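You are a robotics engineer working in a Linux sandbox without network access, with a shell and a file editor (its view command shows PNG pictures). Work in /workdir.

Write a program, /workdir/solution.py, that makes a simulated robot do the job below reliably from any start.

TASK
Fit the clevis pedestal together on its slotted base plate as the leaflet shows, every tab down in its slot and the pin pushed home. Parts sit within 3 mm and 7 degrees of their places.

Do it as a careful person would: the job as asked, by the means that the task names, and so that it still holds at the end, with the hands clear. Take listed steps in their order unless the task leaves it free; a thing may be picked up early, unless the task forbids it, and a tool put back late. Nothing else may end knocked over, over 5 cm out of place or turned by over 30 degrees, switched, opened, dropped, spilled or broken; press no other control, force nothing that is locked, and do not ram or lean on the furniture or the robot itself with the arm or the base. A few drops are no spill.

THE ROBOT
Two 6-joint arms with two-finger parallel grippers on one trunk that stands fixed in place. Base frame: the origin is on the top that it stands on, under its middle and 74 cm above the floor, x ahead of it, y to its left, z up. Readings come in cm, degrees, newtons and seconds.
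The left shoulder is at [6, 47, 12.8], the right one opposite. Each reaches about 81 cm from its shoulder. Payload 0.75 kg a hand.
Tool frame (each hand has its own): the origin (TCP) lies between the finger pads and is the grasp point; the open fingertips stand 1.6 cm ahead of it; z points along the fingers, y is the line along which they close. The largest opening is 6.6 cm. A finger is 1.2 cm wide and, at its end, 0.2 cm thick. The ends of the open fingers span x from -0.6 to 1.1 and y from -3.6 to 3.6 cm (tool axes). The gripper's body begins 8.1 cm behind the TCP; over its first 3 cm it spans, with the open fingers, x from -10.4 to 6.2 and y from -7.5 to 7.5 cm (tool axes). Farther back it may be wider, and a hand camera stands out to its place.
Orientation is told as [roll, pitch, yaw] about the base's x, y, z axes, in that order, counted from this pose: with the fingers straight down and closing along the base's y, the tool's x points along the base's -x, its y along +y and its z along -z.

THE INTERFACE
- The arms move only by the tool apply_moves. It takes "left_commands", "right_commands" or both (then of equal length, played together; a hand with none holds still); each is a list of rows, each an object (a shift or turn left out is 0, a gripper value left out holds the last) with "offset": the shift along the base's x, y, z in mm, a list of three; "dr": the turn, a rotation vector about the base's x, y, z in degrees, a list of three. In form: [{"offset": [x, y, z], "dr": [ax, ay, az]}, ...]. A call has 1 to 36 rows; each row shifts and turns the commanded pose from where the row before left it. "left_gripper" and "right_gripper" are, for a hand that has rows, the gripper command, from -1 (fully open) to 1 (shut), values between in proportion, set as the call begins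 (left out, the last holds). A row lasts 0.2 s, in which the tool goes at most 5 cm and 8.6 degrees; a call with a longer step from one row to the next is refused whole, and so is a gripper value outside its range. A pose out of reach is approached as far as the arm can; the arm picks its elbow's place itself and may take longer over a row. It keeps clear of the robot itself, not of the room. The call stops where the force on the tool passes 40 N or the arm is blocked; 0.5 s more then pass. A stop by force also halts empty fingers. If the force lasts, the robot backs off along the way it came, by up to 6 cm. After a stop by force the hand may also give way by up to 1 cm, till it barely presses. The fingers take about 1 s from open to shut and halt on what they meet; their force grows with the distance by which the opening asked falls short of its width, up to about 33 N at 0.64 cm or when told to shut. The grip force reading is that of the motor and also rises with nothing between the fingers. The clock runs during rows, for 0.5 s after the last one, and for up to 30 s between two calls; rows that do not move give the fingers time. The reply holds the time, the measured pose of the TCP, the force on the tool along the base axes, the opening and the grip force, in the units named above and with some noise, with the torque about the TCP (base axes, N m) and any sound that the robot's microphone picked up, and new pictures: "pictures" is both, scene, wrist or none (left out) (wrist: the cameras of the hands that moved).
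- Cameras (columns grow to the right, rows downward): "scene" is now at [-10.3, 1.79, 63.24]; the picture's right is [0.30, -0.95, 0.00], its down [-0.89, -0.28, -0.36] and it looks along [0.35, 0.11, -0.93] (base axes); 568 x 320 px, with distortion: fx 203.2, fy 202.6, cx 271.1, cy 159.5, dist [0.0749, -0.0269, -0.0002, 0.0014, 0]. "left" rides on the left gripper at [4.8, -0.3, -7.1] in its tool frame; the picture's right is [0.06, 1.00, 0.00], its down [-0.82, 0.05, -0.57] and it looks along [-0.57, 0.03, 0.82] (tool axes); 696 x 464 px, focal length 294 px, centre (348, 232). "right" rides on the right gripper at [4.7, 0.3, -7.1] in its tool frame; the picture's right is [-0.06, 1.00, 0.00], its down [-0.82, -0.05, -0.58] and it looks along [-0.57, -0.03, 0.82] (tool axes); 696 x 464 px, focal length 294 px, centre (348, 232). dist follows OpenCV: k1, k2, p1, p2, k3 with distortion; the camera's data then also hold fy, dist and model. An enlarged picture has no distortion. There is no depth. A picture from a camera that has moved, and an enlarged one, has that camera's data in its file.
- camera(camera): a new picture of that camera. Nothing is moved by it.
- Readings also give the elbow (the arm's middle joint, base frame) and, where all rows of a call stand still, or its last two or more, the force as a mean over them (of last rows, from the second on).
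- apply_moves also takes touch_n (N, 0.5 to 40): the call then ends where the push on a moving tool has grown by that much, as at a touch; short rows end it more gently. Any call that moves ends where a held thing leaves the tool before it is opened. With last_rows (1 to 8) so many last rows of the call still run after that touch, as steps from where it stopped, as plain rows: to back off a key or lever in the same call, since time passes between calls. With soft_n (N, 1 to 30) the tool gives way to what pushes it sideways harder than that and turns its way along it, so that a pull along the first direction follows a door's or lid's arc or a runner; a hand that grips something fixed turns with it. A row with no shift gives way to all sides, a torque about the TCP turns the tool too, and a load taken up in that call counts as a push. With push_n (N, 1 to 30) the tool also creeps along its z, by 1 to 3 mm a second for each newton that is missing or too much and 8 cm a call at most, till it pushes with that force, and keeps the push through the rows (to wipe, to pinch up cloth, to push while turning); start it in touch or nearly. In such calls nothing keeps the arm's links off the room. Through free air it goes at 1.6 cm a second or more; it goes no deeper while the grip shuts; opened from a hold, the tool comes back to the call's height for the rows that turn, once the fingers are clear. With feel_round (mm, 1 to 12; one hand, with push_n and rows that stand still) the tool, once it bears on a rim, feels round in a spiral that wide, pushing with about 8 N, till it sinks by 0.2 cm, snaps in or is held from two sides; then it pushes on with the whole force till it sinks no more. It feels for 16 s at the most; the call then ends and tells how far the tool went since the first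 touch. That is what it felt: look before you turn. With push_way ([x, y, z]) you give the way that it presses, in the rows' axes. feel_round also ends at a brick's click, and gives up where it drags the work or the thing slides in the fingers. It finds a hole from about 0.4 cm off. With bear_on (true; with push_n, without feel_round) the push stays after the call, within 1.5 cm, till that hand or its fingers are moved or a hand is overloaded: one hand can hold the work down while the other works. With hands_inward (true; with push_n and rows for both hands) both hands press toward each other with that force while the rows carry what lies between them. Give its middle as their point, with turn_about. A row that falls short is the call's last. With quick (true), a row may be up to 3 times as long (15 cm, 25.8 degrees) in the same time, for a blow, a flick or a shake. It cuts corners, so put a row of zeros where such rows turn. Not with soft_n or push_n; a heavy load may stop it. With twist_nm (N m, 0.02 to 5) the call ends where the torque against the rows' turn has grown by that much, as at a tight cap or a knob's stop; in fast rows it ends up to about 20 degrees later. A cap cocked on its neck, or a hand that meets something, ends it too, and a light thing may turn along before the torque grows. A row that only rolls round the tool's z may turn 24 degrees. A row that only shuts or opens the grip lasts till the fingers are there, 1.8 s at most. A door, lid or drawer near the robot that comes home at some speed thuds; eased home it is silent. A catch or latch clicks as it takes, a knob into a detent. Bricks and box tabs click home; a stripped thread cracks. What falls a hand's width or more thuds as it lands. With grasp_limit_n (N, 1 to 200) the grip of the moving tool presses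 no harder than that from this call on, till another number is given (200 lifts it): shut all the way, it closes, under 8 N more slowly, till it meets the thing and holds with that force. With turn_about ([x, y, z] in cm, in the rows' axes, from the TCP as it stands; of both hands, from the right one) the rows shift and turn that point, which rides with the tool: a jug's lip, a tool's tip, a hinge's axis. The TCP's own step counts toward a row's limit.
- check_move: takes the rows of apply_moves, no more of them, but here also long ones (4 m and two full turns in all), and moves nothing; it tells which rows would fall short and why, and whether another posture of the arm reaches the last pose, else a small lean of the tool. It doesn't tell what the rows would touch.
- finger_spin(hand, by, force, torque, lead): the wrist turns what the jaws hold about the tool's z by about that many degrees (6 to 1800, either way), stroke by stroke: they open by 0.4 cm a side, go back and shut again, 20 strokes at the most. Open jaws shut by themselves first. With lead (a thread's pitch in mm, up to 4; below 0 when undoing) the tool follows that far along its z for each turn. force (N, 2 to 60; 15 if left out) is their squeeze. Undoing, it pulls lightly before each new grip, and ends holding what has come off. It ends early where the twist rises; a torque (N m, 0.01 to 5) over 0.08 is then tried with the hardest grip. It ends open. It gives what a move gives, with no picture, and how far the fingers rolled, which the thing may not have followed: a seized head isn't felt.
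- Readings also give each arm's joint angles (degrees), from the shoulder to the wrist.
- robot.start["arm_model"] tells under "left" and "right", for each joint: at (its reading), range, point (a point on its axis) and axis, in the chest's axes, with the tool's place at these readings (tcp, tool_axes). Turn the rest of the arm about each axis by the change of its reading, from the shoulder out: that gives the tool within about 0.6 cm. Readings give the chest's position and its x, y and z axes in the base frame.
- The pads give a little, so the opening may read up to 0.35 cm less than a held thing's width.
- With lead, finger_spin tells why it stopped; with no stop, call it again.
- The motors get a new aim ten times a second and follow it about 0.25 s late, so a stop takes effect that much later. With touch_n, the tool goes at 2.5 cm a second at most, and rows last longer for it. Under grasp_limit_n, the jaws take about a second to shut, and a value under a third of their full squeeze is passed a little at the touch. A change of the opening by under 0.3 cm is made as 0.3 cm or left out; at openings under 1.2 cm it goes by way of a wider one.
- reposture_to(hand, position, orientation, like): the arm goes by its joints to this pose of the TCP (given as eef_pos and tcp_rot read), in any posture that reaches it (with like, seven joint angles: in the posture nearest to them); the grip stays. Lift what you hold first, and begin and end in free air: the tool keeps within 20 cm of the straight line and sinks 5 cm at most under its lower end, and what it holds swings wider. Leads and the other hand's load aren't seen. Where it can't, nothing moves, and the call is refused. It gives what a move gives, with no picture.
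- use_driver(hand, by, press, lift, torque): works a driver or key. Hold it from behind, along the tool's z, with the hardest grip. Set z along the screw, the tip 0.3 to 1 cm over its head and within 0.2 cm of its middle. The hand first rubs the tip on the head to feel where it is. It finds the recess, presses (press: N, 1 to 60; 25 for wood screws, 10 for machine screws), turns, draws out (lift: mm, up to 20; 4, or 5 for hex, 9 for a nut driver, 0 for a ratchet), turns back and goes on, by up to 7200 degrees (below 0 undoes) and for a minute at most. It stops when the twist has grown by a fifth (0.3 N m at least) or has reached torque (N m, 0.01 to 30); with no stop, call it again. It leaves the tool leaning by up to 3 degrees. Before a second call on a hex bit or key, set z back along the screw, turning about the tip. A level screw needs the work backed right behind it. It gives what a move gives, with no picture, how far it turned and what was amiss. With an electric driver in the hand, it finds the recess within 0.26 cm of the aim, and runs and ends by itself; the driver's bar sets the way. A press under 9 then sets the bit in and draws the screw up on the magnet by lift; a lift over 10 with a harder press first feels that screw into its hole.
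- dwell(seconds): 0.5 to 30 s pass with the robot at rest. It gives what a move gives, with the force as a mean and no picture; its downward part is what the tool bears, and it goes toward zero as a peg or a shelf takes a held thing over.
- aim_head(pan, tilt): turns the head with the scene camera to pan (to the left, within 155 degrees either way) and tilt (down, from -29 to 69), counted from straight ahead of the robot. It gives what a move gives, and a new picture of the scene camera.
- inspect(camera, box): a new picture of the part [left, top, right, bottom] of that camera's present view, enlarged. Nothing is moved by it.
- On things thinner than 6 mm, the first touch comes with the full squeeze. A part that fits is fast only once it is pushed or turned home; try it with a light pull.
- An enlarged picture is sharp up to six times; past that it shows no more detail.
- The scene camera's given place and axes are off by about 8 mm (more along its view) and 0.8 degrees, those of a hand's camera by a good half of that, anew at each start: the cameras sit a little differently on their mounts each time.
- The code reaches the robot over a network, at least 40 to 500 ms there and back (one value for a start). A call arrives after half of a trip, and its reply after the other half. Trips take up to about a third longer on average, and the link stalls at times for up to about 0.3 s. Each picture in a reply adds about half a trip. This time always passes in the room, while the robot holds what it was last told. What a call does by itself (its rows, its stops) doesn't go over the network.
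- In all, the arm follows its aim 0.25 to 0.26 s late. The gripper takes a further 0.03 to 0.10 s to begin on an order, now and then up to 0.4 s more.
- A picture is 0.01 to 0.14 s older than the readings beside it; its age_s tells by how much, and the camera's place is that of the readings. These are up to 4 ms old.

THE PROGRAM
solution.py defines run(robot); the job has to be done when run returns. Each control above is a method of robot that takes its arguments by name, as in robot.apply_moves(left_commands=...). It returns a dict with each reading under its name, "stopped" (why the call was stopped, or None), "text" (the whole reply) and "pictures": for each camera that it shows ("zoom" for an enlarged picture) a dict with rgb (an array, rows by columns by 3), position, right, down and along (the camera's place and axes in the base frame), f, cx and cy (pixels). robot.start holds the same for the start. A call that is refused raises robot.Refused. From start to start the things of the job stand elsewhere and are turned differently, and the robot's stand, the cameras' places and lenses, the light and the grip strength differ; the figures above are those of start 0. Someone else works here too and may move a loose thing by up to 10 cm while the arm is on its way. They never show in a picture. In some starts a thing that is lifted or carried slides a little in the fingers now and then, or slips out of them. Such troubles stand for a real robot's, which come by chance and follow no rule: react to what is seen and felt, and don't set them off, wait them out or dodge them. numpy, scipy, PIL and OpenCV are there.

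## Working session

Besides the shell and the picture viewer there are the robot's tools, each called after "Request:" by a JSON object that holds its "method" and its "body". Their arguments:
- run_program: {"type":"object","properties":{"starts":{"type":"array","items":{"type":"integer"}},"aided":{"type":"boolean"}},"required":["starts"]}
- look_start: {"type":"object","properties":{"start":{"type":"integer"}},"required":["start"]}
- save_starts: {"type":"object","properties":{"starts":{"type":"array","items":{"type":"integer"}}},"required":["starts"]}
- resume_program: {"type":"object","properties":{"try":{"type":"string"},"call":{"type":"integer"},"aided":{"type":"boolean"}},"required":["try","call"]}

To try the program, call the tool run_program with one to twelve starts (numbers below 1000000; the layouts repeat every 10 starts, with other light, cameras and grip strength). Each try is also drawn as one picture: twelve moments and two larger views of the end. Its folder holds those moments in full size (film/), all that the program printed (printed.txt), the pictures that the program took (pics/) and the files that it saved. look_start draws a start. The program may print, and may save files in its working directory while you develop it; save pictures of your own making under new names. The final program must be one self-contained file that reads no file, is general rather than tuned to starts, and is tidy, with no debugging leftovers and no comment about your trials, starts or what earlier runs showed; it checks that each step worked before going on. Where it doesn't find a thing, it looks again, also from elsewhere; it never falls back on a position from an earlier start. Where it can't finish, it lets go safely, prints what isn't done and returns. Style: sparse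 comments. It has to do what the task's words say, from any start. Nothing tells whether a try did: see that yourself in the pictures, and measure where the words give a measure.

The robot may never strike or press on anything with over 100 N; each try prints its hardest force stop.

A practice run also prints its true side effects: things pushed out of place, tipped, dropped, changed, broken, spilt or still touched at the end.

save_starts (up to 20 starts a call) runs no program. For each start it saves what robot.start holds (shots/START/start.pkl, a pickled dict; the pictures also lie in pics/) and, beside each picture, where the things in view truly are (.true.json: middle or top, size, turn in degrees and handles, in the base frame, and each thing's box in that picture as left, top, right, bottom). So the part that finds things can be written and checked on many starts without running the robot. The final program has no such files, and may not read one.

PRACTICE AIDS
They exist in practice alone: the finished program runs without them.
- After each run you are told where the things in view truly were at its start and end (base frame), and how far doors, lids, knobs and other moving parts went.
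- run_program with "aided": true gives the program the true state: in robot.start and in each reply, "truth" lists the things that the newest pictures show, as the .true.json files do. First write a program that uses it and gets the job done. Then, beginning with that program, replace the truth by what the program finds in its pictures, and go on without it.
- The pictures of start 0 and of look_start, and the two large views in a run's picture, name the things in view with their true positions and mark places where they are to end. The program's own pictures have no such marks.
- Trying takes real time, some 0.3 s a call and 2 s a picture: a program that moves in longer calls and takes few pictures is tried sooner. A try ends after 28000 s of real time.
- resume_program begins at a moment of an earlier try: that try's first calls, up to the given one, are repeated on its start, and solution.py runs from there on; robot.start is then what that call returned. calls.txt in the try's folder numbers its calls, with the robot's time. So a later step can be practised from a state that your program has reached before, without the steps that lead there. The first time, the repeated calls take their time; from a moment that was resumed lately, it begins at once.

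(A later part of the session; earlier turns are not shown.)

```bash
cd /workdir && cat src/k_job.py
```

```text
# ---------------------------------------------------------------- the job

class Entry:
    """The way of a held part down into its seat."""
    attempts = 5

    def __init__(self, scene, arm, seat):
        self.scene, self.rig, self.arm, self.seat, self.kind = scene, scene.rig, arm, seat, arm.load.kind
        self.nose = carry(inv(seat), seat[:3, 3] - self.kind.out * (self.kind.gates[0] if self.kind.short else TAB))

    @property
    def outward(self):
        return self.rig.base[:3, :3] @ self.kind.out

    def at(self, out):
        aside = self.kind.berth * np.clip((out - self.kind.gates[0] - 7) / 9, 0, 1)
        return self.rig.base @ shifted(self.seat, self.kind.out * out) @ pose(X * aside) @ inv(self.arm.hold)

    def room(self, out):
        return self.scene.room(hand(self.at(out), self.arm.width), self.scene.obstacles(self.arm.load))

    def error(self):
        """How far out the part's leading end is, and how far aside."""
        T, home = self.arm.T @ self.arm.hold, self.at(0) @ self.arm.hold
        note('    at', gap(inv(self.rig.base) @ T, self.seat) / [1, 1, 1, DEG, DEG, DEG], self.arm.reading('wrist_force'))  #D
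        shift = carry(T, self.nose) - carry(home, self.nose)
        return shift @ self.outward, norm(np.cross(shift, self.outward))

    def line_up(self):
        """Comes up to the first opening in steps that all go one way, so that the joints' lag gets known."""
        for out in (10, 7, 5, 4, 3.2, 2.5, 1.8):
            self.arm.move(self.at(self.kind.gates[0] + out), speed=2, finish=0.5)
            if self.error()[1] < 0.6 and out < 6:
                break

    def through(self, gate, feel):
        arm = self.arm
        if gate < self.kind.gates[0]:
            arm.move(self.at(gate + 2), speed=3, learn=False)
        for beyond in (4, 7, 10):
            arm.move(self.at(gate - beyond), speed=1.5, learn=False)
            if self.error()[0] < gate - 2.2:
                return True
            if arm.reading('wrist_force') @ self.outward > 4:
                break
        if feel:
            arm.feel(-self.outward)
        return feel and self.error()[0] < gate - 2.2

    def enter(self, attempt):
        if not all(self.through(gate, attempt > 0 and gate == TAB) for gate in self.kind.gates):
            return False
        if not self.arm.adrift:
            self.arm.move(self.at(-2), speed=2, learn=False)
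        return self.error()[0] < 3.3

    def withdraw(self):
        by = self.kind.gates[0] + 13 - self.error()[0]
        self.arm.move(shifted(self.arm.T, self.outward * by), speed=3, learn=False)
        self.arm.anchor()


class Threading(Entry):
    """The pin's way through the lugs, which stand loose.

    Its tip meets each hole a little high, as it would push the lug over by the lower rim;
    then it rides low, as a lug that is lifted cocks on it.
    """
    attempts, rise = 2, 0.2

    def entering(self, out):
        return any(gate - 4.5 < out < gate + 7 for gate in self.kind.gates)

    def at(self, out):
        riding = out < self.kind.gates[0] and not self.entering(out)
        return shifted(super().at(out), Z * min(self.rise - 0.7, -0.3) if riding else Z * self.rise)

    def enter(self, attempt):
        out, strains, going = self.error()[0], 0, True
        last = next((by for by in range(self.kind.short) if self.room(by) > 1), self.kind.short)
        while (out > last or not going) and strains < 5:
            out = max(last, out - (2.0 if self.entering(out) else 4.5) * going)
            self.arm.move(self.at(out), speed=1.5, learn=out > self.kind.gates[0])
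            self.error()  #D
            tilts, lifts = self.scene.strain(self.scene.look(self.arm))
            depths = np.array(self.kind.gates) - self.error()[0] - 17.6 * np.tan(tilts)
            going = not ((tilts > 2.5 * DEG) & (np.abs(depths) < 3.2)).any() or self.rise > 0.9 or lifts.max() > 0.4
            self.rise += 0.4 * (not going) - 0.4 * (lifts.max() > 0.4 and self.rise > -0.5)
            if tilts.max() > 9.5 * DEG or lifts.max() > 0.7:
                out, strains = self.error()[0] + 4, strains + 1
                self.arm.move(self.at(out), speed=1.5, learn=False)
        return self.error()[0] < 18

    def withdraw(self):
        for out in np.arange(self.error()[0] + 5, self.kind.gates[0] + 18, 5):
            self.arm.move(self.at(out), speed=2, learn=False)


class Job(Scene):

    def strain(self, views):
        """For each lug in the pin's order: how far it is tilted, and how far it is lifted off its foot."""
        found = np.zeros((2, 2))
        for lug, T in self.audit(views, [part for part in self.built if part.shape is LUG]):
            note('    lug', T is not None and gap(T, lug.T)[[2, 4]] / [1, DEG])  #D
            tilt = 20 * DEG if T is None else deviation(lug.kind, T, lug.seat)[1]
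            found[:, int(lug.seat[0, 3] > 0)] = tilt, 0 if T is None else T[2, 3] - lug.at[2] - 3 * np.sin(tilt)
        return found

    def grasp(self, hold, part, guesses, S):
        """Measures the part from where the hand is and from just before it, goes in and shuts the fingers."""
        arm, arm.opening, views = hold.arm, hold.opening, []
        near = carry(inv(hold.grip), part.shape.cloud) - TIP
        inside = -near[np.abs(near[:, 0]) < 9, 2].min(initial=0)
        for way in ((28, 12), ()):
            part.T, views = self.spot(arm, part, [nearest(part.kind, T, hold.T) for T in guesses], S, views)
            goal, guesses = part.T @ hold.grip, [part.T]
            self.vet(hold, part)
            if way:
                arm.move(*(backed(goal, inside + by) for by in way), speed=15)
        for by in [inside + 3] + [inside - 5] * int(inside > 8) + [0]:
            arm.move(backed(goal, by), speed=5)
            arm.settle(backed(goal, by), max(0.27 * hold.slack, 1.0) if by else 1.2, TIP, 3)
            miss = gap(inv(arm.T) @ backed(goal, by), np.eye(4))
            if norm(miss) > 3.5:
                break
        else:
            arm.grip(0)
        note('  grasp', arm.name, '%.1f' % arm.width, arm.reading('grasp_force'), miss / [1, 1, 1, DEG, DEG, DEG])  #D
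        if arm.opening or not max(hold.width - 4, 2) < arm.width < hold.width + 2:
            arm.shunned.append(hold.tool)
            arm.grip(hold.opening)
            arm.move(backed(arm.T, 40), speed=10)
            raise Trouble(f'the fingers missed the {part.kind.name}')
        arm.load, arm.hold = part, motion(miss * [1, 0, 1, 0, 1, 0], np.zeros(3)) @ inv(hold.grip)
        arm.taken, arm.stops = Hold(arm, part.T, hold.grip, hold.width, away=hold.away), 0

    def vet(self, hold, part):
        """Makes sure that the hold still suits the part as it has just been measured."""
        giver, tool = self.holder(part), part.T @ hold.grip
        changed = np.greater(deviation(part.kind, part.T, hold.T), (20, 12 * DEG)).any()
        if giver:
            giver.hold = inv(giver.T) @ part.T
            changed |= self.apart(hand(tool, hold.opening) + hand(tool, hold.width), hand(giver.T, giver.width)) < 0.3
        if changed or not hold.arm.reaches(tool):
            raise Trouble(f'the {part.kind.name} needs another grip')

    def let_go(self, arm):
        arm.bear([(arm.T, np.zeros(3))], TIP)
        if arm.load:
            arm.load.T, arm.load = arm.T @ arm.hold, None
        arm.grip(min(max(arm.width + 2 * PLAY + 1, 12.5), WIDEST))
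        arm.move(backed(arm.T, 40), speed=8, finish=4)

    def vantage(self, hold):
        """A pose before the grip and a little aside, from which the part shows more than its rim."""
        points, outer = self.obstacles(), np.sign(hold.tool[:3, 1] @ (hold.T[:3, 3] - hold.arm.chain.shoulder))
        for by, aside in product((60, 85, 110), (35, -35, 0)):
            T = hold.tool @ pose((0, aside * outer, -by))
            if hold.arm.reaches(T) and self.room(hand(T, WIDEST), points) > 10:
                return T
        return backed(hold.tool, 35)

    def approach(self, hold):
        hold.arm.opening = WIDEST
        self.travel(hold.arm, self.vantage(hold), finish=4)

    def pick(self, hold, part):
        self.approach(hold)
        self.grasp(hold, part, [part.T], spread(3, 3) if part.stray else spread((4, 4, 2), (1, 1, 3)))
        hold.arm.move(shifted(hold.arm.T, hold.away * (1 if part.stray else 0.55)), speed=5, finish=4)

    def hand_over(self, giving, taking, part):
        giver = giving.arm
        if self.route(taking.arm, self.vantage(taking), 14):
            self.approach(taking)
        self.travel(giver, backed(giving.tool, 50))
        self.approach(taking)
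        giver.move(giving.tool, speed=15)
        part.T = giver.T @ giver.hold
        self.grasp(taking, part, swung(giver, range(-24, 25, 12)), spread((5, 3, 5), (3, 7, 3), giver.T))
        self.let_go(giver)
        self.travel(giver, self.rest(giver), finish=6)

    def watch(self, hold, part, start):
        """Brings the other hand to where it sees the seat."""
        out = self.rig.base[:3, :3] @ part.kind.out
        poses = [shifted(hold.tool, out * by) for by in (part.kind.gates[0], 0, part.kind.gates[0] + 15)]
        above = [shifted(T, Z * max(0, poses[-1][2, 3] + 60 - T[2, 3])) for T in (start, poses[-1])]
        poses += [backed(hold.tool, 40)] + list(self.between(hold.arm, *map(hold.arm.chain.drawn_in, above)))
        other, body = self.other(hold.arm), Body(part.shape, shifted(hold.T, out * 8))
        if not other.load:
            other.opening = WIDEST
            with suppress(Trouble):
                self.travel(other, self.lookout(other, body, poses, hold.width), finish=5)

    def insert(self, hold, part):
        arm, kind = hold.arm, part.kind
        goal = shifted(inv(self.rig.base) @ hold.T, -kind.out * kind.short)
        entry = (Threading if kind.short else Entry)(self, arm, goal)
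        self.travel(arm, entry.at(kind.gates[0] + 16))
        self.watch(hold, part, arm.T)
        for attempt in range(entry.attempts):
            views = self.look(arm)
            if attempt or part.stray:
                self.review(views)
            if entry.room(max(kind.short, 2)) < -1 or not arm.reaches(entry.at(kind.short)):
                raise Trouble(f'the {kind.name} has slid too far in the fingers')
            if self.due() is not kind or self.crooked():
                return
            entry.line_up()
            if entry.enter(attempt):
                self.let_go(arm)
                body = Body(part.shape, part.T)
                self.lodge(part, min(self.vacant(kind), key=lambda seat: misfit(kind, goal, seat)))
                return self.review(self.views(body, arm))
            entry.withdraw()
        arm.shunned.append(hold.tool)
        raise Trouble(f'the {kind.name} does not go in')

    def set_down(self, hold):
        arm = hold.arm
        goal = hold.T @ inv(arm.hold)
        self.travel(arm, shifted(goal, 25 * Z))
        arm.move(shifted(goal, 8 * Z), speed=5)
        for by in range(4, -9, -3):
            arm.move(shifted(goal, by * Z), speed=2, learn=False)
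            if arm.T[2, 3] - goal[2, 3] > by + 2.5:
                break
        self.let_go(arm)

    def bring(self, part):
        """Takes a part to a vacant seat, or else to a better place to take it from."""
        part.tries += 1
        (first, *passing, last), seated = Planner(self, part).holds()
        note('==', part.kind.name, *(describe(h) for h in (first, *passing, last)), seated)  #D
        if not self.holder(part):
            if seated and not passing:
                self.approach(first)
                self.watch(last, part, first.tool)
            self.pick(first, part)
        if passing:
            self.hand_over(*passing, part)
        if seated:
            self.insert(last, part)
        else:
            self.set_down(last)

    def press(self, part):
        """Pushes a built part home with the fingertips."""
        part.presses += 1
        kind, out = part.kind, self.rig.base[:3, :3] @ part.kind.out
        hold, body = pressing(self, part), Body(part.shape, self.rig.base @ part.T)
        arm, tool = hold.arm, inv(self.rig.base) @ hold.tool
        touch = next((by for by in np.arange(0, 20, 0.25)
                      if clearance(hand(shifted(hold.tool, -out * by), hold.width), body.cloud) < 0), STANDOFF)
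        end = touch + max((part.T - part.seat)[:3, 3] @ kind.out, 0) + 4
        arm.opening = hold.width
        self.travel(arm, backed(hold.tool, 30))
        self.watch(Hold(arm, body.T, inv(body.T) @ hold.tool, hold.width), part, hold.tool)
        self.views(body, arm)
        for by in np.r_[0, np.arange(end, touch - 9, -1.5 if kind.short else -2.5)[::-1]]:
            arm.move(self.rig.base @ shifted(tool, -kind.out * by), speed=2 if by else 8, learn=by < touch)
            note('  press', arm.name, touch, by, gap(inv(self.rig.base) @ arm.T, tool)[:3], arm.reading('wrist_force'))  #D
            if kind.short and by > touch - 2 and self.pushed_enough(part, self.views(body, arm)):
                break
        arm.move(self.rig.base @ tool, backed(self.rig.base @ tool, 30), speed=4, finish=4)
        arm.grip(WIDEST)
        self.review(self.views(body, arm))

    def pushed_enough(self, pin, views):
        for _, T in self.audit(views, [pin]):
            pin.T = pin.T if T is None else T
            note('    pin', gap(pin.T, pin.seat)[:3])  #D
        return (pin.T - pin.seat)[:3, 3] @ pin.kind.out < 0.6 or (self.strain(views).T > (9.5 * DEG, 0.9)).any()

    def free_base(self):
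        """Draws the base plate away from the trunk if it has got too near to it."""
        for _ in range(4):
            plate = Part(PLINTH, self.rig.base)
            lack = 18 - clearance([self.trunk], plate.cloud)
            hold = lack > 0 and pulling(self, plate)
            if not hold:
                return
            note('== pull', lack, describe(hold))  #D
            self.approach(hold)
            self.grasp(hold, plate, [plate.T], spread((2, 2, 1), (0.5, 0.5, 1)))
            hold.arm.move(shifted(hold.arm.T, X * min(lack + 20, 55)), speed=4, learn=False)
            self.let_go(hold.arm)
            self.survey()

    def due(self):
        return next(filter(self.vacant, STEPS), None)

    def crooked(self):
        return [part for part in self.built if not part.home and part.presses < 7]

    def remoteness(self, part):
        """Puts parts on the base plate first, and those last that have been tried in vain."""
        distance = norm((part.middle - self.rig.base[:3, 3])[:2])
        return 0 if part.stray and distance < 130 else distance + 300 * (1 + part.tries - part.stray)

    def step(self):
        """Looks for what is missing, presses home what is not, or else brings the next part."""
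        kind, held = self.due(), [part for part in self.loose if self.holder(part)]
        part = min(held or [part for part in self.loose if part.kind is kind], key=self.remoteness, default=None)
        if self.outline is None:
            self.begin()
        elif self.missing() and not held and (self.searches < 2 or not part):
            self.search()
        elif self.crooked() and (held or not part or self.remoteness(part)):
            self.straighten(min(self.crooked(), key=lambda part: part.presses))
        elif part.kind is kind:
            self.bring(part)
        else:
            self.unload()

    def straighten(self, part):
        """Presses the part, or has it taken out again if that does not help and nothing stands on it."""
        latest = max((other.kind for other in self.built[1:]), key=STEPS.index)
        if part.presses > 3 and part.tries < 4 and part.kind is latest and not part.kind.short:
            self.dislodge(part)
        else:
            self.press(part)

    def unload(self):
        for part in [arm.load for arm in self.arms if arm.load]:
            self.set_down(Planner(self, part).aside()[1])

    def check_hands(self):
        """Sees what the hands still hold, and frees fingers that have shut on nothing or on the wrong thing."""
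        self.link.call('dwell', seconds=1.5)
        for arm in (arm for arm in self.arms if not arm.opening):
            part = arm.load
            if part:
                part.T = arm.T @ arm.hold
            if arm.width < 2:
                arm.load = None
                if part in self.loose and not self.holder(part):
                    self.lose(part)
                arm.move(backed(shifted(arm.T, 20 * Z), 25), speed=10, learn=False)
                arm.grip(WIDEST)
            elif part not in self.loose or part is self.other(arm).load:
                self.let_go(arm)
            elif arm.stops > (2 if norm(gap(arm.T, arm.taken.tool)) > 16 else 0):
                arm.shunned.append(arm.T)
                self.let_go(arm)
                self.lose(part)

    def recover(self, troubles):
        """If troubles go on, finds the base plate again, and now and then takes the load afresh."""
        self.check_hands()
        if troubles > 1:
            self.survey()
            self.free_base()
        if troubles % 4 == 0:
            self.unload()

    def work(self):
        """Goes on step by step, as long as that gets the job further now and then."""
        best = steps = troubles = 0
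        upset = False
        while (self.due() or self.crooked()) and steps < 25:
            save_job(self)  #D
            try:
                steps += 1
                if upset:
                    self.recover(troubles)
                upset = False
                self.step()
            except Trouble as trouble:
                note('TROUBLE', trouble)  #D
                print('Setback:', str(trouble)[:70])
                troubles, upset = troubles + 1, True
            if len(self.built) > best:
                best, steps, troubles = len(self.built), 0, int(upset)

    def finish(self):
        """Sets down what is still held and takes the hands away."""
        for _ in range(3):
            with suppress(Trouble):
                self.check_hands()
                self.unload()
                return self.park()


def run(robot):
    job = Job(robot)
    watch_job(job)  #D
    job.work()
    job.finish()
    left = [f'{len(job.vacant(kind))} x {kind.name} not fitted' for kind in STEPS if job.vacant(kind)]
    left += [f'a {part.kind.name} not home' for part in job.built if not part.home]
    print('Not done: ' + ', '.join(left) + '.' if left else 'The pedestal is fitted together.')
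```

```bash
cd /workdir && cat src/fa_survey.py src/g_bench.py
```

```text
# ---------------------------------------------------------------- finding things

HUES = ((TABLE, 0, 0), (STEEL, 0.24, 0.22), (STEEL, 0.33, 0.1), (STEEL, 0.16, 0.14), (WOOD, 0.47, -0.11),
        (WOOD, 0.3, -0.15), (BRASS, 0.44, -0.49))


def attitudes(kind, tilted):
    """The ways in which a part may be turned: as it rests on the level, or tilted anyhow."""
    k = np.arange(260) + 0.5
    tilts = Rotation.from_euler('zx', np.c_[k * 2.39996, np.arccos(1 - k / 130)]).as_matrix() if tilted else kind.rests
    found, ups, turns = [], [], kind.turns[:, :3, :3]
    for R in tilts:
        if not any((turns @ R[2] @ up).max() > np.cos(9 * DEG) for up in ups):
            ups.append(R[2])
            alike = (turns @ R[2] @ R[2] > 0.999).sum()
            count = int(np.ceil(kind.shape.radius * (1.0 if tilted else 2.0) / alike))
            found += [spin @ R for spin in spun(Z, count * alike)[:count]]
    return np.array(found)


def sweep(view, shape, turns, heights, pixels, cap, count=8):
    """Scores and poses of the shape's best attitudes with its middle at one of some neighbouring pixels."""
    rows, mean = shape.rows[::-(-len(shape.rows) // 1500) | 1], pixels.mean(0)
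    middles = view.on_plane(mean[None], heights[:, None])
    eyes = np.einsum('kij,ki->kj', turns, view.eye - middles) + shape.middle
    a, b = (eyes @ rows[:, k:k + 3].T > (rows[:, :3] * rows[:, k:k + 3]).sum(1) for k in (6, 9))
    run = np.cumsum(np.choose(rows[:, 13].astype(int), [a | b, a & b, a ^ b]) * rows[:, 12], axis=1)
    marks = (np.arange(len(turns))[:, None] + (np.arange(90) + 0.5) / 90).ravel()
    picks = np.searchsorted((run / run[:, -1:] + np.arange(len(turns))[:, None]).ravel(), marks) % len(rows)
    rows = rows[picks].reshape(len(turns), 90, -1)
    seen = ~Body(shape, np.eye(4)).hides(np.repeat(eyes, 90, 0), rows[..., :3].reshape(-1, 3)).reshape(-1, 90)
    points = (rows[..., :3] - shape.middle) @ turns.transpose(0, 2, 1) + middles[:, None]
    at = view.project(points)
    along = view.project(points + rows[..., 3:6] @ turns.transpose(0, 2, 1)) - at
    weights = (seen * np.linalg.norm(along, axis=2) * run[:, -1:] / 90).astype(np.float32)
    bins = np.round(np.arctan2(along[..., 0], -along[..., 1]) * BINS / np.pi).astype(int) % BINS
    stride = np.array([1, view.size[0]])
    cells = (np.round(at - mean).astype(int) @ stride + bins * view.size.prod()).astype(np.int32)
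    gains, steps = 0.62 - np.minimum(view.distances() / np.float32(cap), 1), (pixels @ stride).astype(np.int32)
    scores = np.array([w @ gains.take(c[:, None] + steps, mode='clip') / w.sum() ** 0.5 for w, c in zip(weights, cells)])
    places = view.on_plane(pixels[scores.argmax(1)], heights[:, None])
    return [(scores[k].max(), pose(places[k], turns[k]) @ pose(-shape.middle))
            for k in np.argsort(-scores.max(1))[:count]]


def distinct(kind, leads, count):
    """Parts in the best of these scored poses, no two alike."""
    parts = []
    for _, T in sorted(leads, key=lambda lead: -lead[0]):
        if len(parts) < count and all(misfit(kind, T, part.T) > 7 for part in parts):
            parts.append(Part(kind, T))
    return parts


class Survey:
    """What a view of the whole table shows, by colours and by edges."""
    STEP = 2

    def __init__(self, view):
        self.view = view
        tone = np.log(cv2.GaussianBlur(view.rgb.astype(np.float32), (0, 0), 1.2)[::self.STEP, ::self.STEP] + 12)
        chroma = tone[..., ::2] - tone[..., 1:2]
        green = chroma.sum(2) < np.percentile(chroma.sum(2), 50)
        chroma -= np.median(chroma[green], axis=0)
        hues = np.array(HUES)
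        self.hue = hues[np.linalg.norm(chroma[..., None, :] - hues[:, 1:], axis=3).argmin(2), 0].astype(np.uint8)
        self.corners = cv2.convexHull(cv2.findNonZero(self.grown(self.hue == TABLE, -3).astype(np.uint8)))
        self.table = cv2.fillConvexPoly(np.zeros_like(self.hue), self.corners, 1) > 0

    def outline(self):
        return self.view.on_plane(self.corners[:, 0] * self.STEP, 0)[:, :2].astype(np.float32)

    @staticmethod
    def grown(mask, by):
        disc = cv2.getStructuringElement(cv2.MORPH_ELLIPSE, (2 * abs(by) + 1,) * 2)
        return (cv2.dilate if by > 0 else cv2.erode)(mask.astype(np.uint8), disc) > 0

    def covered(self, *bodies):
        mask = np.zeros(self.hue.shape, bool)
        for body in bodies:
            at = self.view.project(body.cloud) / self.STEP
            (u0, v0), (u1, v1) = np.clip([at.min(0) - 2, at.max(0) + 3], 0, mask.shape[::-1]).astype(int)
            v, u = np.mgrid[v0:v1, u0:u1].reshape(2, -1)
            if len(u):
                mask[v, u] |= body.hides(self.view.eye, self.view.on_plane(np.c_[u, v] * self.STEP, -30))
        return mask

    def boards(self):
        count, labels, stats, _ = cv2.connectedComponentsWithStats(self.grown(self.hue == WOOD, -1).astype(np.uint8))
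        found = []
        for k in range(1, count):
            if stats[k, 4] > 1200:
                points = self.view.on_plane(np.argwhere(labels == k)[:, ::-1] * self.STEP, PLATE)[:, :2]
                corners = cv2.boxPoints(cv2.minAreaRect(points.astype(np.float32)))
                found.append(Body(Shape(Prism([corners], 0, PLATE, step=3)), np.eye(4)))
        return found

    def leads(self, kind, spots, raised, count):
        """Rough poses of such a part at rest with its middle on the spots."""
        pixels, turns, found = np.argwhere(spots), attitudes(kind, False), []
        pixels = pixels[pixels.sum(1) % 2 == 0]
        low, high = (kind.heights(turns, up) for up in (False, True))
        patches = pixels // 36 @ [1000, 1]
        for patch in np.unique(patches):
            v, u = pixels[patches == patch].T
            heights = high if raised[v, u].mean() > 0.5 else low
            found += sweep(self.view, kind.shape, turns, heights, np.c_[u, v] * self.STEP, 4.5)
        return distinct(kind, found, count)

    def refine(self, part, known, floors):
        """Lays a roughly placed part on the picture; gives its merit and the pixels that it covers."""
        kind, racked = part.kind, any(over(body, part.middle) for body in floors)
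        middle = self.view.on_plane(self.view.project(part.middle), kind.heights(part.T[None, :3, :3], racked))
        part.T = shifted(part.T, middle - part.middle)
        ray = np.r_[unit(middle - self.view.eye) * 0.7, 0, 0, 0]
        for mm, degrees in ((2, 3), (0.5, 1)):
            rack = [Body(kind.rack, part.T)] if racked and kind.rack and part.T[2, 2] > 0.99 else []
            match = fit([self.view], [part], known + rack, np.c_[spread((mm, mm, 0), (0.3, 0.3, degrees)), ray], middle,
                        tries=int(mm > 1), crowd=150, rounds=2)
            part.T = match.move @ part.T
            if match.share < 0.4:
                return 0, None
        mask = self.covered(part)
        pure = np.isin(self.hue[mask], kind.hues).sum() / (mask.sum() + 1)
        part.note = (match.share, match.amount, pure)  #D
        return match.amount * (1 - 0.45 / match.share) * (pure > 0.6), mask

    def find(self, wanted, known, floors):
        """Resting parts of the wanted kinds, among what the known bodies leave unexplained."""
        free = self.grown(self.table, 4) & ~self.grown(self.covered(*known), 3)
        raised, options = self.covered(*floors), []
        for kind in dict.fromkeys(wanted):
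            own, fitting = (self.grown(free & np.isin(self.hue, hues), -1) for hues in (kind.hues[:1], kind.hues))
            spots = self.grown(own, 8) & self.grown(self.grown(fitting, 7), -6) & self.grown(self.table, -2)
            if kind.hues[0] == WOOD:
                spots &= ~raised
            for part in self.leads(kind, spots, raised, 6 + 4 * wanted.count(kind)):
                merit, mask = self.refine(part, known, floors)
                options += [(merit, part, mask)] * bool(merit > 4)
        found, taken = [], np.zeros_like(free)
        for _, part, mask in sorted(options, key=lambda option: -option[0]):
            if taken[mask].mean() < 0.3 and sum(p.kind is part.kind for p in found) < wanted.count(part.kind):
                found.append(part)
                taken |= mask
        return found

    def stains(self, wanted, known, floors):
        """The places of the largest unexplained patches that have a wanted part's colour."""
        free = self.table & ~self.grown(self.covered(*known), 2) & np.isin(self.hue, [kind.hues[0] for kind in wanted])
        free &= (self.hue != WOOD) | ~self.grown(self.covered(*floors), 2)
        _, _, stats, middles = cv2.connectedComponentsWithStats(self.grown(free, -2).astype(np.uint8))
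        return [self.view.on_plane(middles[k] * self.STEP, 15) for k in 1 + np.argsort(-stats[1:, 4])[:3]]


class Hunt:
    """Looks for a part that may lie anyhow, among the edges in several views that no known body accounts for."""

    def __init__(self, views, known):
        self.views, self.known, self.marks = [copy(view) for view in views], known, []
        for view in self.views:
            trace = Trace(view, known, [], np.inf)
            pixels, normals, weights, _ = trace.place(np.eye(4), view.eye)
            if len(pixels):
                offsets, strengths = view.crossings(pixels, normals, 3)
                near = strengths * np.exp(-0.5 * (offsets / 1.5) ** 2)
                pixels += normals * np.take_along_axis(offsets, near.argmax(1)[:, None], 1)
                view.discount((pixels[:, None] + normals[:, None, ::-1] * [[-2, 2], [2, -2]])[near.max(1) > 0.3])
                self.marks.append((view.eye, trace.points, weights * (0.45 - near.max(1))))

    @staticmethod
    def leads(view, kind, turns, heights, place, reach):
        centre, step = np.r_[place[:2], heights.mean()], 1.6 + reach / 100 + kind.shape.radius / 25
        scale = view.f / carry(inv(view.T), centre)[2]
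        grid = np.array(list(product(np.arange(-reach, reach + 1, step), repeat=2)))
        pixels = (view.project(centre) + grid[np.linalg.norm(grid, axis=1) < reach] * scale).astype(int)
        pixels = pixels[((pixels > 0) & (pixels < view.size)).all(1)]
        found = sweep(view, kind.shape, turns, heights, pixels, 1.1 * step * scale, 200) if len(pixels) else []
        return distinct(kind, found, 14)

    def refine(self, part, eye):
        """Lays a part on all views, whose distance from the eye is only guessed; gives its merit and its fit."""
        for mm, depth, degrees, rounds in ((3, 18, 7, 4), (1.5, 3, 3, 2), (0.7, 0, 1, 0)):
            S = np.c_[spread(mm, degrees), np.r_[unit(part.middle - eye) * depth, 0, 0, 0]]
            found = fit(self.views, [part], self.known, S, part.middle, min(rounds, 1), crowd=300, rounds=rounds)
            part.T = found.move @ part.T
        hidden = sum(gains[part.hides(eye, points)].sum() for eye, points, gains in self.marks)
        return found.amount - 0.3 * found.extent + hidden + 10 * min(part.cloud[:, 2].min() + 3, 0), found, part

    def find(self, kind, place):
        """Such a part near the place, whose height is that of the ground there; or None."""
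        turns, tried = attitudes(kind, True), []
        heights = place[2] + kind.heights(turns, False)
        for reach in (95, 20):
            tried += [self.refine(part, view.eye) for view in self.views
                      for part in self.leads(view, kind, turns, heights, place, reach)]
            if not tried:
                return None
            merit, found, part = max(tried, key=lambda option: option[0])
            place, heights = part.middle, np.full(len(turns), part.middle[2])
        note('  hunt', kind.name, '%.0f %.2f' % (merit, found.share), found.shares, part.middle, part.T[2, :3], sum(misfit(kind, p.T, part.T) < 3 for _, _, p in tried))  #D
        return part if merit > 45 and found.share > 0.48 else None


# ---------------------------------------------------------------- moving about the bench


def facing(p, yaw, lean=0.0):
    """A tool pose whose camera looks along the yaw, with the fingers leaning that way; in degrees."""
    return pose(p, rot(Z * yaw * DEG) @ rot(-Y * lean * DEG) @ DOWN)


def bearing(v):
    return np.arctan2(v[1], v[0]) / DEG


def pillar(x, y, r, top):
    return Hull([(a, b, z) for a, b in circle(x, y, r, 12) for z in (0, top)])


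class Bench:
    """What stands where, and how the hands get about without touching it."""

    def __init__(self, robot):
        self.link = Link(robot)
        self.arms = [Arm(self.link, name) for name in ('left', 'right')]
        self.rig = Rig(self.link, self.arms)
        self.built = [Part(PLINTH, np.eye(4))]
        self.loose, self.boards, self.racks, self.outline = [], [], [], None
        self.lost, self.searches = [], 0
        mast = Hull(block(-22, 22, -22, 22, 100, 101) + block(-88, -44, -20, 20, 380, 381))
        feet = [pillar(*arm.chain.shoulder[:2], r, top) for arm in self.arms for r, top in ((104, 20), (58, 170))]
        self.trunk = Body(Shape(pillar(0, 0, 50, 52), Hull(block(-36, 36, -36, 36, 52, 105)), mast, *feet), np.eye(4))

    def other(self, arm):
        return self.arms[arm is self.arms[0]]

    def holder(self, part):
        return next((arm for arm in self.arms if arm.load is part), None)

    def assembly(self):
        return [Body(body.shape, self.rig.base @ body.T) for body in self.built]

    def things(self):
        return self.assembly() + self.loose + self.boards + self.racks

    def obstacles(self, *but):
        return np.vstack([body.cloud for body in self.things() + [self.trunk] if body not in but])

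    def clearings(self, *but):
        """A few places between the arms where the table is barest."""
        spots = np.array(list(product(range(60, 400, 15), range(-240, 241, 15))), float)
        inside = [cv2.pointPolygonTest(self.outline, tuple(spot), True) for spot in spots]
        bare = np.min([cKDTree(self.obstacles(*but)[:, :2]).query(spots)[0], np.array(inside) - 25,
                       np.linalg.norm(spots, axis=1) - 130], axis=0)
        merit, found = np.minimum(bare, 70) - 0.05 * np.abs(spots[:, 1]), []
        for _ in range(5):
            found.append(spots[merit.argmax()])
            merit[np.linalg.norm(spots - found[-1], axis=1) < 70] = -np.inf
        return found

    @staticmethod
    def bulk(arm, T, width=None):
        """The hand and its load as hulls."""
        load = [Body(arm.load.shape.envelope, T @ arm.hold)] if arm.load else []
        return hand(T, max(arm.width, arm.opening) if width is None else width) + load

    @staticmethod
    def room(hulls, points):
        """The hulls' distance from the points, from the table and from the leaflet behind the trunk."""
        corners = np.vstack([carry(body.T, solid.hull.points) for body in hulls for solid in body.shape.solids])
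        low, high = corners.min(0), corners.max(0)
        near = points[((points > low - 40) & (points < high + 40)).all(1)]
        return min(clearance(hulls, near), low[2], low[0] + 85, 40)

    @staticmethod
    def apart(hulls, others):
        return clearance(hulls, np.vstack([body.cloud for body in others]))

    @staticmethod
    def between(arm, start, goal):
        """The poses that the tool passes on a straight move."""
        a, b = (arm.chain.inverse(T, arm.joints()) if (q := arm.chain.posture(T)) is None else q for T in (start, goal))
        for part in np.linspace(0, 1, int(norm(gap(goal, start) * [1, 1, 1, 150, 150, 150]) / 20) + 2):
            yield pose((start + (goal - start) * part)[:3, 3], arm.chain.forward(a + (b - a) * part)[:3, :3])

    def limb(self, arm, T, width=None):
        return self.bulk(arm, T, width) + [Body(FOREARM, arm.chain.forearm(T))]

    def detour(self, arm, start, goal, points):
        """A stopover, if there is one, that spares carrying the load over high things."""
        a, b = (carry(T @ arm.hold, arm.load.shape.middle)[:2] for T in (start, goal))
        spots = (a + b) / 2 + np.array(list(product(range(-120, 121, 20), repeat=2)))
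        high, cost = cKDTree(points[points[:, 2] > 30, :2]), 0
        for end in (a, b):
            near = high.query(end + (spots - end) * np.linspace(0, 1, 20)[:, None, None])[0]
            cost = cost + np.linalg.norm(spots - end, axis=1) * (1 + 8 * (1 - near / 35).clip(0).mean(0))
        straight = list(self.between(arm, start, goal))
        for k in np.argsort(cost)[:(cost < 0.8 * cost[len(cost) // 2] - 40).sum()]:
            T = straight[int((len(straight) - 1) * norm(spots[k] - a) / (norm(spots[k] - a) + norm(spots[k] - b)))]
            T = shifted(T, np.r_[spots[k] - carry(T @ arm.hold, arm.load.shape.middle)[:2], 0])
            if (cv2.pointPolygonTest(self.outline, tuple(spots[k]), True) > 60 and arm.reaches(T)
                    and self.room(self.bulk(arm, shifted(T, 25 * Z)), points) > 14):
                return [[T]]
        return []

    def ways(self, arm, start, goal, points):
        """Ways up, across and down, the low ones first: straight, or swinging wide of the trunk and the other arm."""
        vias = [(0, via) for via in (self.detour(arm, start, goal, points) if arm.load else []) + [[]]]
        for x, y in ((150, 0), (200, 0), (260, 0), (200, 120)):
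            a, b = (shifted(T, X * max(x - T[0, 3], 0) + Y * arm.side * y) for T in (start, goal))
            vias += [(36, [pose(a[:3, 3], b[:3, :3])]), (36, [pose(b[:3, 3], a[:3, :3])]), (36, [a, b])]
        for rise, (handicap, via) in product(range(0, 230, 12), vias):
            way, height = [start], min(start[2, 3], goal[2, 3]) + rise - handicap
            for T in (start, *via, goal):
                T = arm.chain.drawn_in(shifted(T, Z * max(0, height - T[2, 3])))
                way += [T] * (min(norm(gap(T, end)) for end in (way[-1], goal)) > 0.01)
            if rise >= handicap:
                yield way + [goal]

    def route(self, arm, goal, margin):
        """The first way that is clear of the things on the table and of the other arm, or None."""
        other, start = self.other(arm), arm.T
        points, known = self.obstacles(arm.load, other.load), {}
        standing = np.vstack([body.cloud for body in self.limb(other, other.T)])

        def rooms(T):
            if T.tobytes() not in known:
                limb = self.limb(arm, T)
                known[T.tobytes()] = np.array([self.room(limb[:-1], points), self.room(limb, standing)])
            return known[T.tobytes()]

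        def clear(a, b):
            ends = [rooms(T) - 3 for T in (a, b) if T is start or T is goal]
            least = np.min([(margin, margin), *ends], axis=0)
            least[0] = min(least[0], 3) if ends and norm((a - b)[:2, 3]) < 0.5 * abs((a - b)[2, 3]) else margin
            return all((rooms(T) > least).all() for T in self.between(arm, a, b))

        for way in self.ways(arm, start, goal, points) if rooms(goal)[1] > 0 else ():
            legs = sorted(zip(way, way[1:]), key=lambda leg: -norm(gap(*leg)))
            if all(rooms(T).min() > margin and arm.reaches(T) for T in way[1:-1]) and all(clear(*leg) for leg in legs):
                return way[1:]
        return None

    def travel(self, arm, goal, finish=2.0):
        if norm(gap(goal, arm.T) / [4, 4, 4, 0.03, 0.03, 0.03]) < 1:
            return
        arm.anchor()
        other, margin = self.other(arm), 30 if arm.stops else 14
        way = self.route(arm, goal, margin)
        if way is None and not other.load and (retreat := self.route(other, self.rest(other), 8)):
            note('    retreat', other.name)  #D
            other.move(*retreat, finish=6)
            way = self.route(arm, goal, margin)
        way = way or self.route(arm, goal, 4)
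        if way is None:
            arm.shunned.append(goal)
            raise Trouble(f'no clear way for the {arm.name} hand')
        note('    way', arm.name, *(T[:3, 3].round() for T in way))  #D
        arm.move(*way, speed=12 if arm.stops else 28 if arm.load else 42, finish=finish)
        arm.stops = 0

    @staticmethod
    def rest(arm):
        return shifted(arm.taken.tool, arm.taken.away) if arm.load else facing((300, 300 * arm.side, 190), -40 * arm.side)

    def park(self):
        for arm in sorted(self.arms, key=lambda arm: bool(arm.load)):
            if norm(gap(arm.T, self.rest(arm))) > 15:
                self.travel(arm, self.rest(arm), finish=6)

    def aimed(self, arm, target, yaw, lean, distance, beyond=0.2):
        """The tool pose whose camera has the target that far ahead and a little beyond the fingertips."""
        T = facing((0, 0, 0), yaw, lean)
        return shifted(T, target - carry(self.rig.camera(arm.name, T), np.array([0, -beyond, 1]) * distance))

    def lookout(self, arm, body, poses, width):
        """A pose from which this hand sees the body well and is clear of the other arm at all those poses."""
        other, target, now = self.other(arm), body.cloud.mean(0), arm.T
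        points = self.obstacles(other.load)
        busy = [piece for T in poses for piece in self.limb(other, T, width)] + [body]
        busy = thinned(np.vstack([piece.cloud for piece in busy]), 8)
        cover = self.assembly() + hand(poses[0], width) + [self.trunk] + [p for p in self.loose if p.at[2] < 60]

        def free(T, margin):
            limb = self.limb(arm, T, WIDEST)
            return self.room(limb, busy) > margin and self.room(limb[:-1], points) > margin - 5 and arm.reaches(T)

        def merit(T):
            camera, seen = self.rig.camera(arm.name, T), thinned(body.cloud, 5)
            seen = seen[~np.any([thing.hides(camera[:3, 3], seen) for thing in cover], axis=0)]
            ray, area = carry(inv(camera), target), len(thinned(seen @ camera[:3, :2], 6))
            return (unit(ray)[2] > 0.9) * area ** 0.5 / (norm(ray) + 250 + 0.1 * norm(gap(T, now)[:3]))

        options = [(1.2 * merit(now), now)] if free(now, 15) else []
        for yaw, lean in product(bearing(target - arm.chain.shoulder) + np.arange(-60, 61, 20), (20, 32, 44)):
            for T in (self.aimed(arm, target, yaw, lean, distance) for distance in range(170, 330, 25)):
                if free(T, 25):
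                    options.append((merit(T), T))
                    break
        return max(options, key=lambda option: option[0], default=(0, self.rest(arm)))[1]
```

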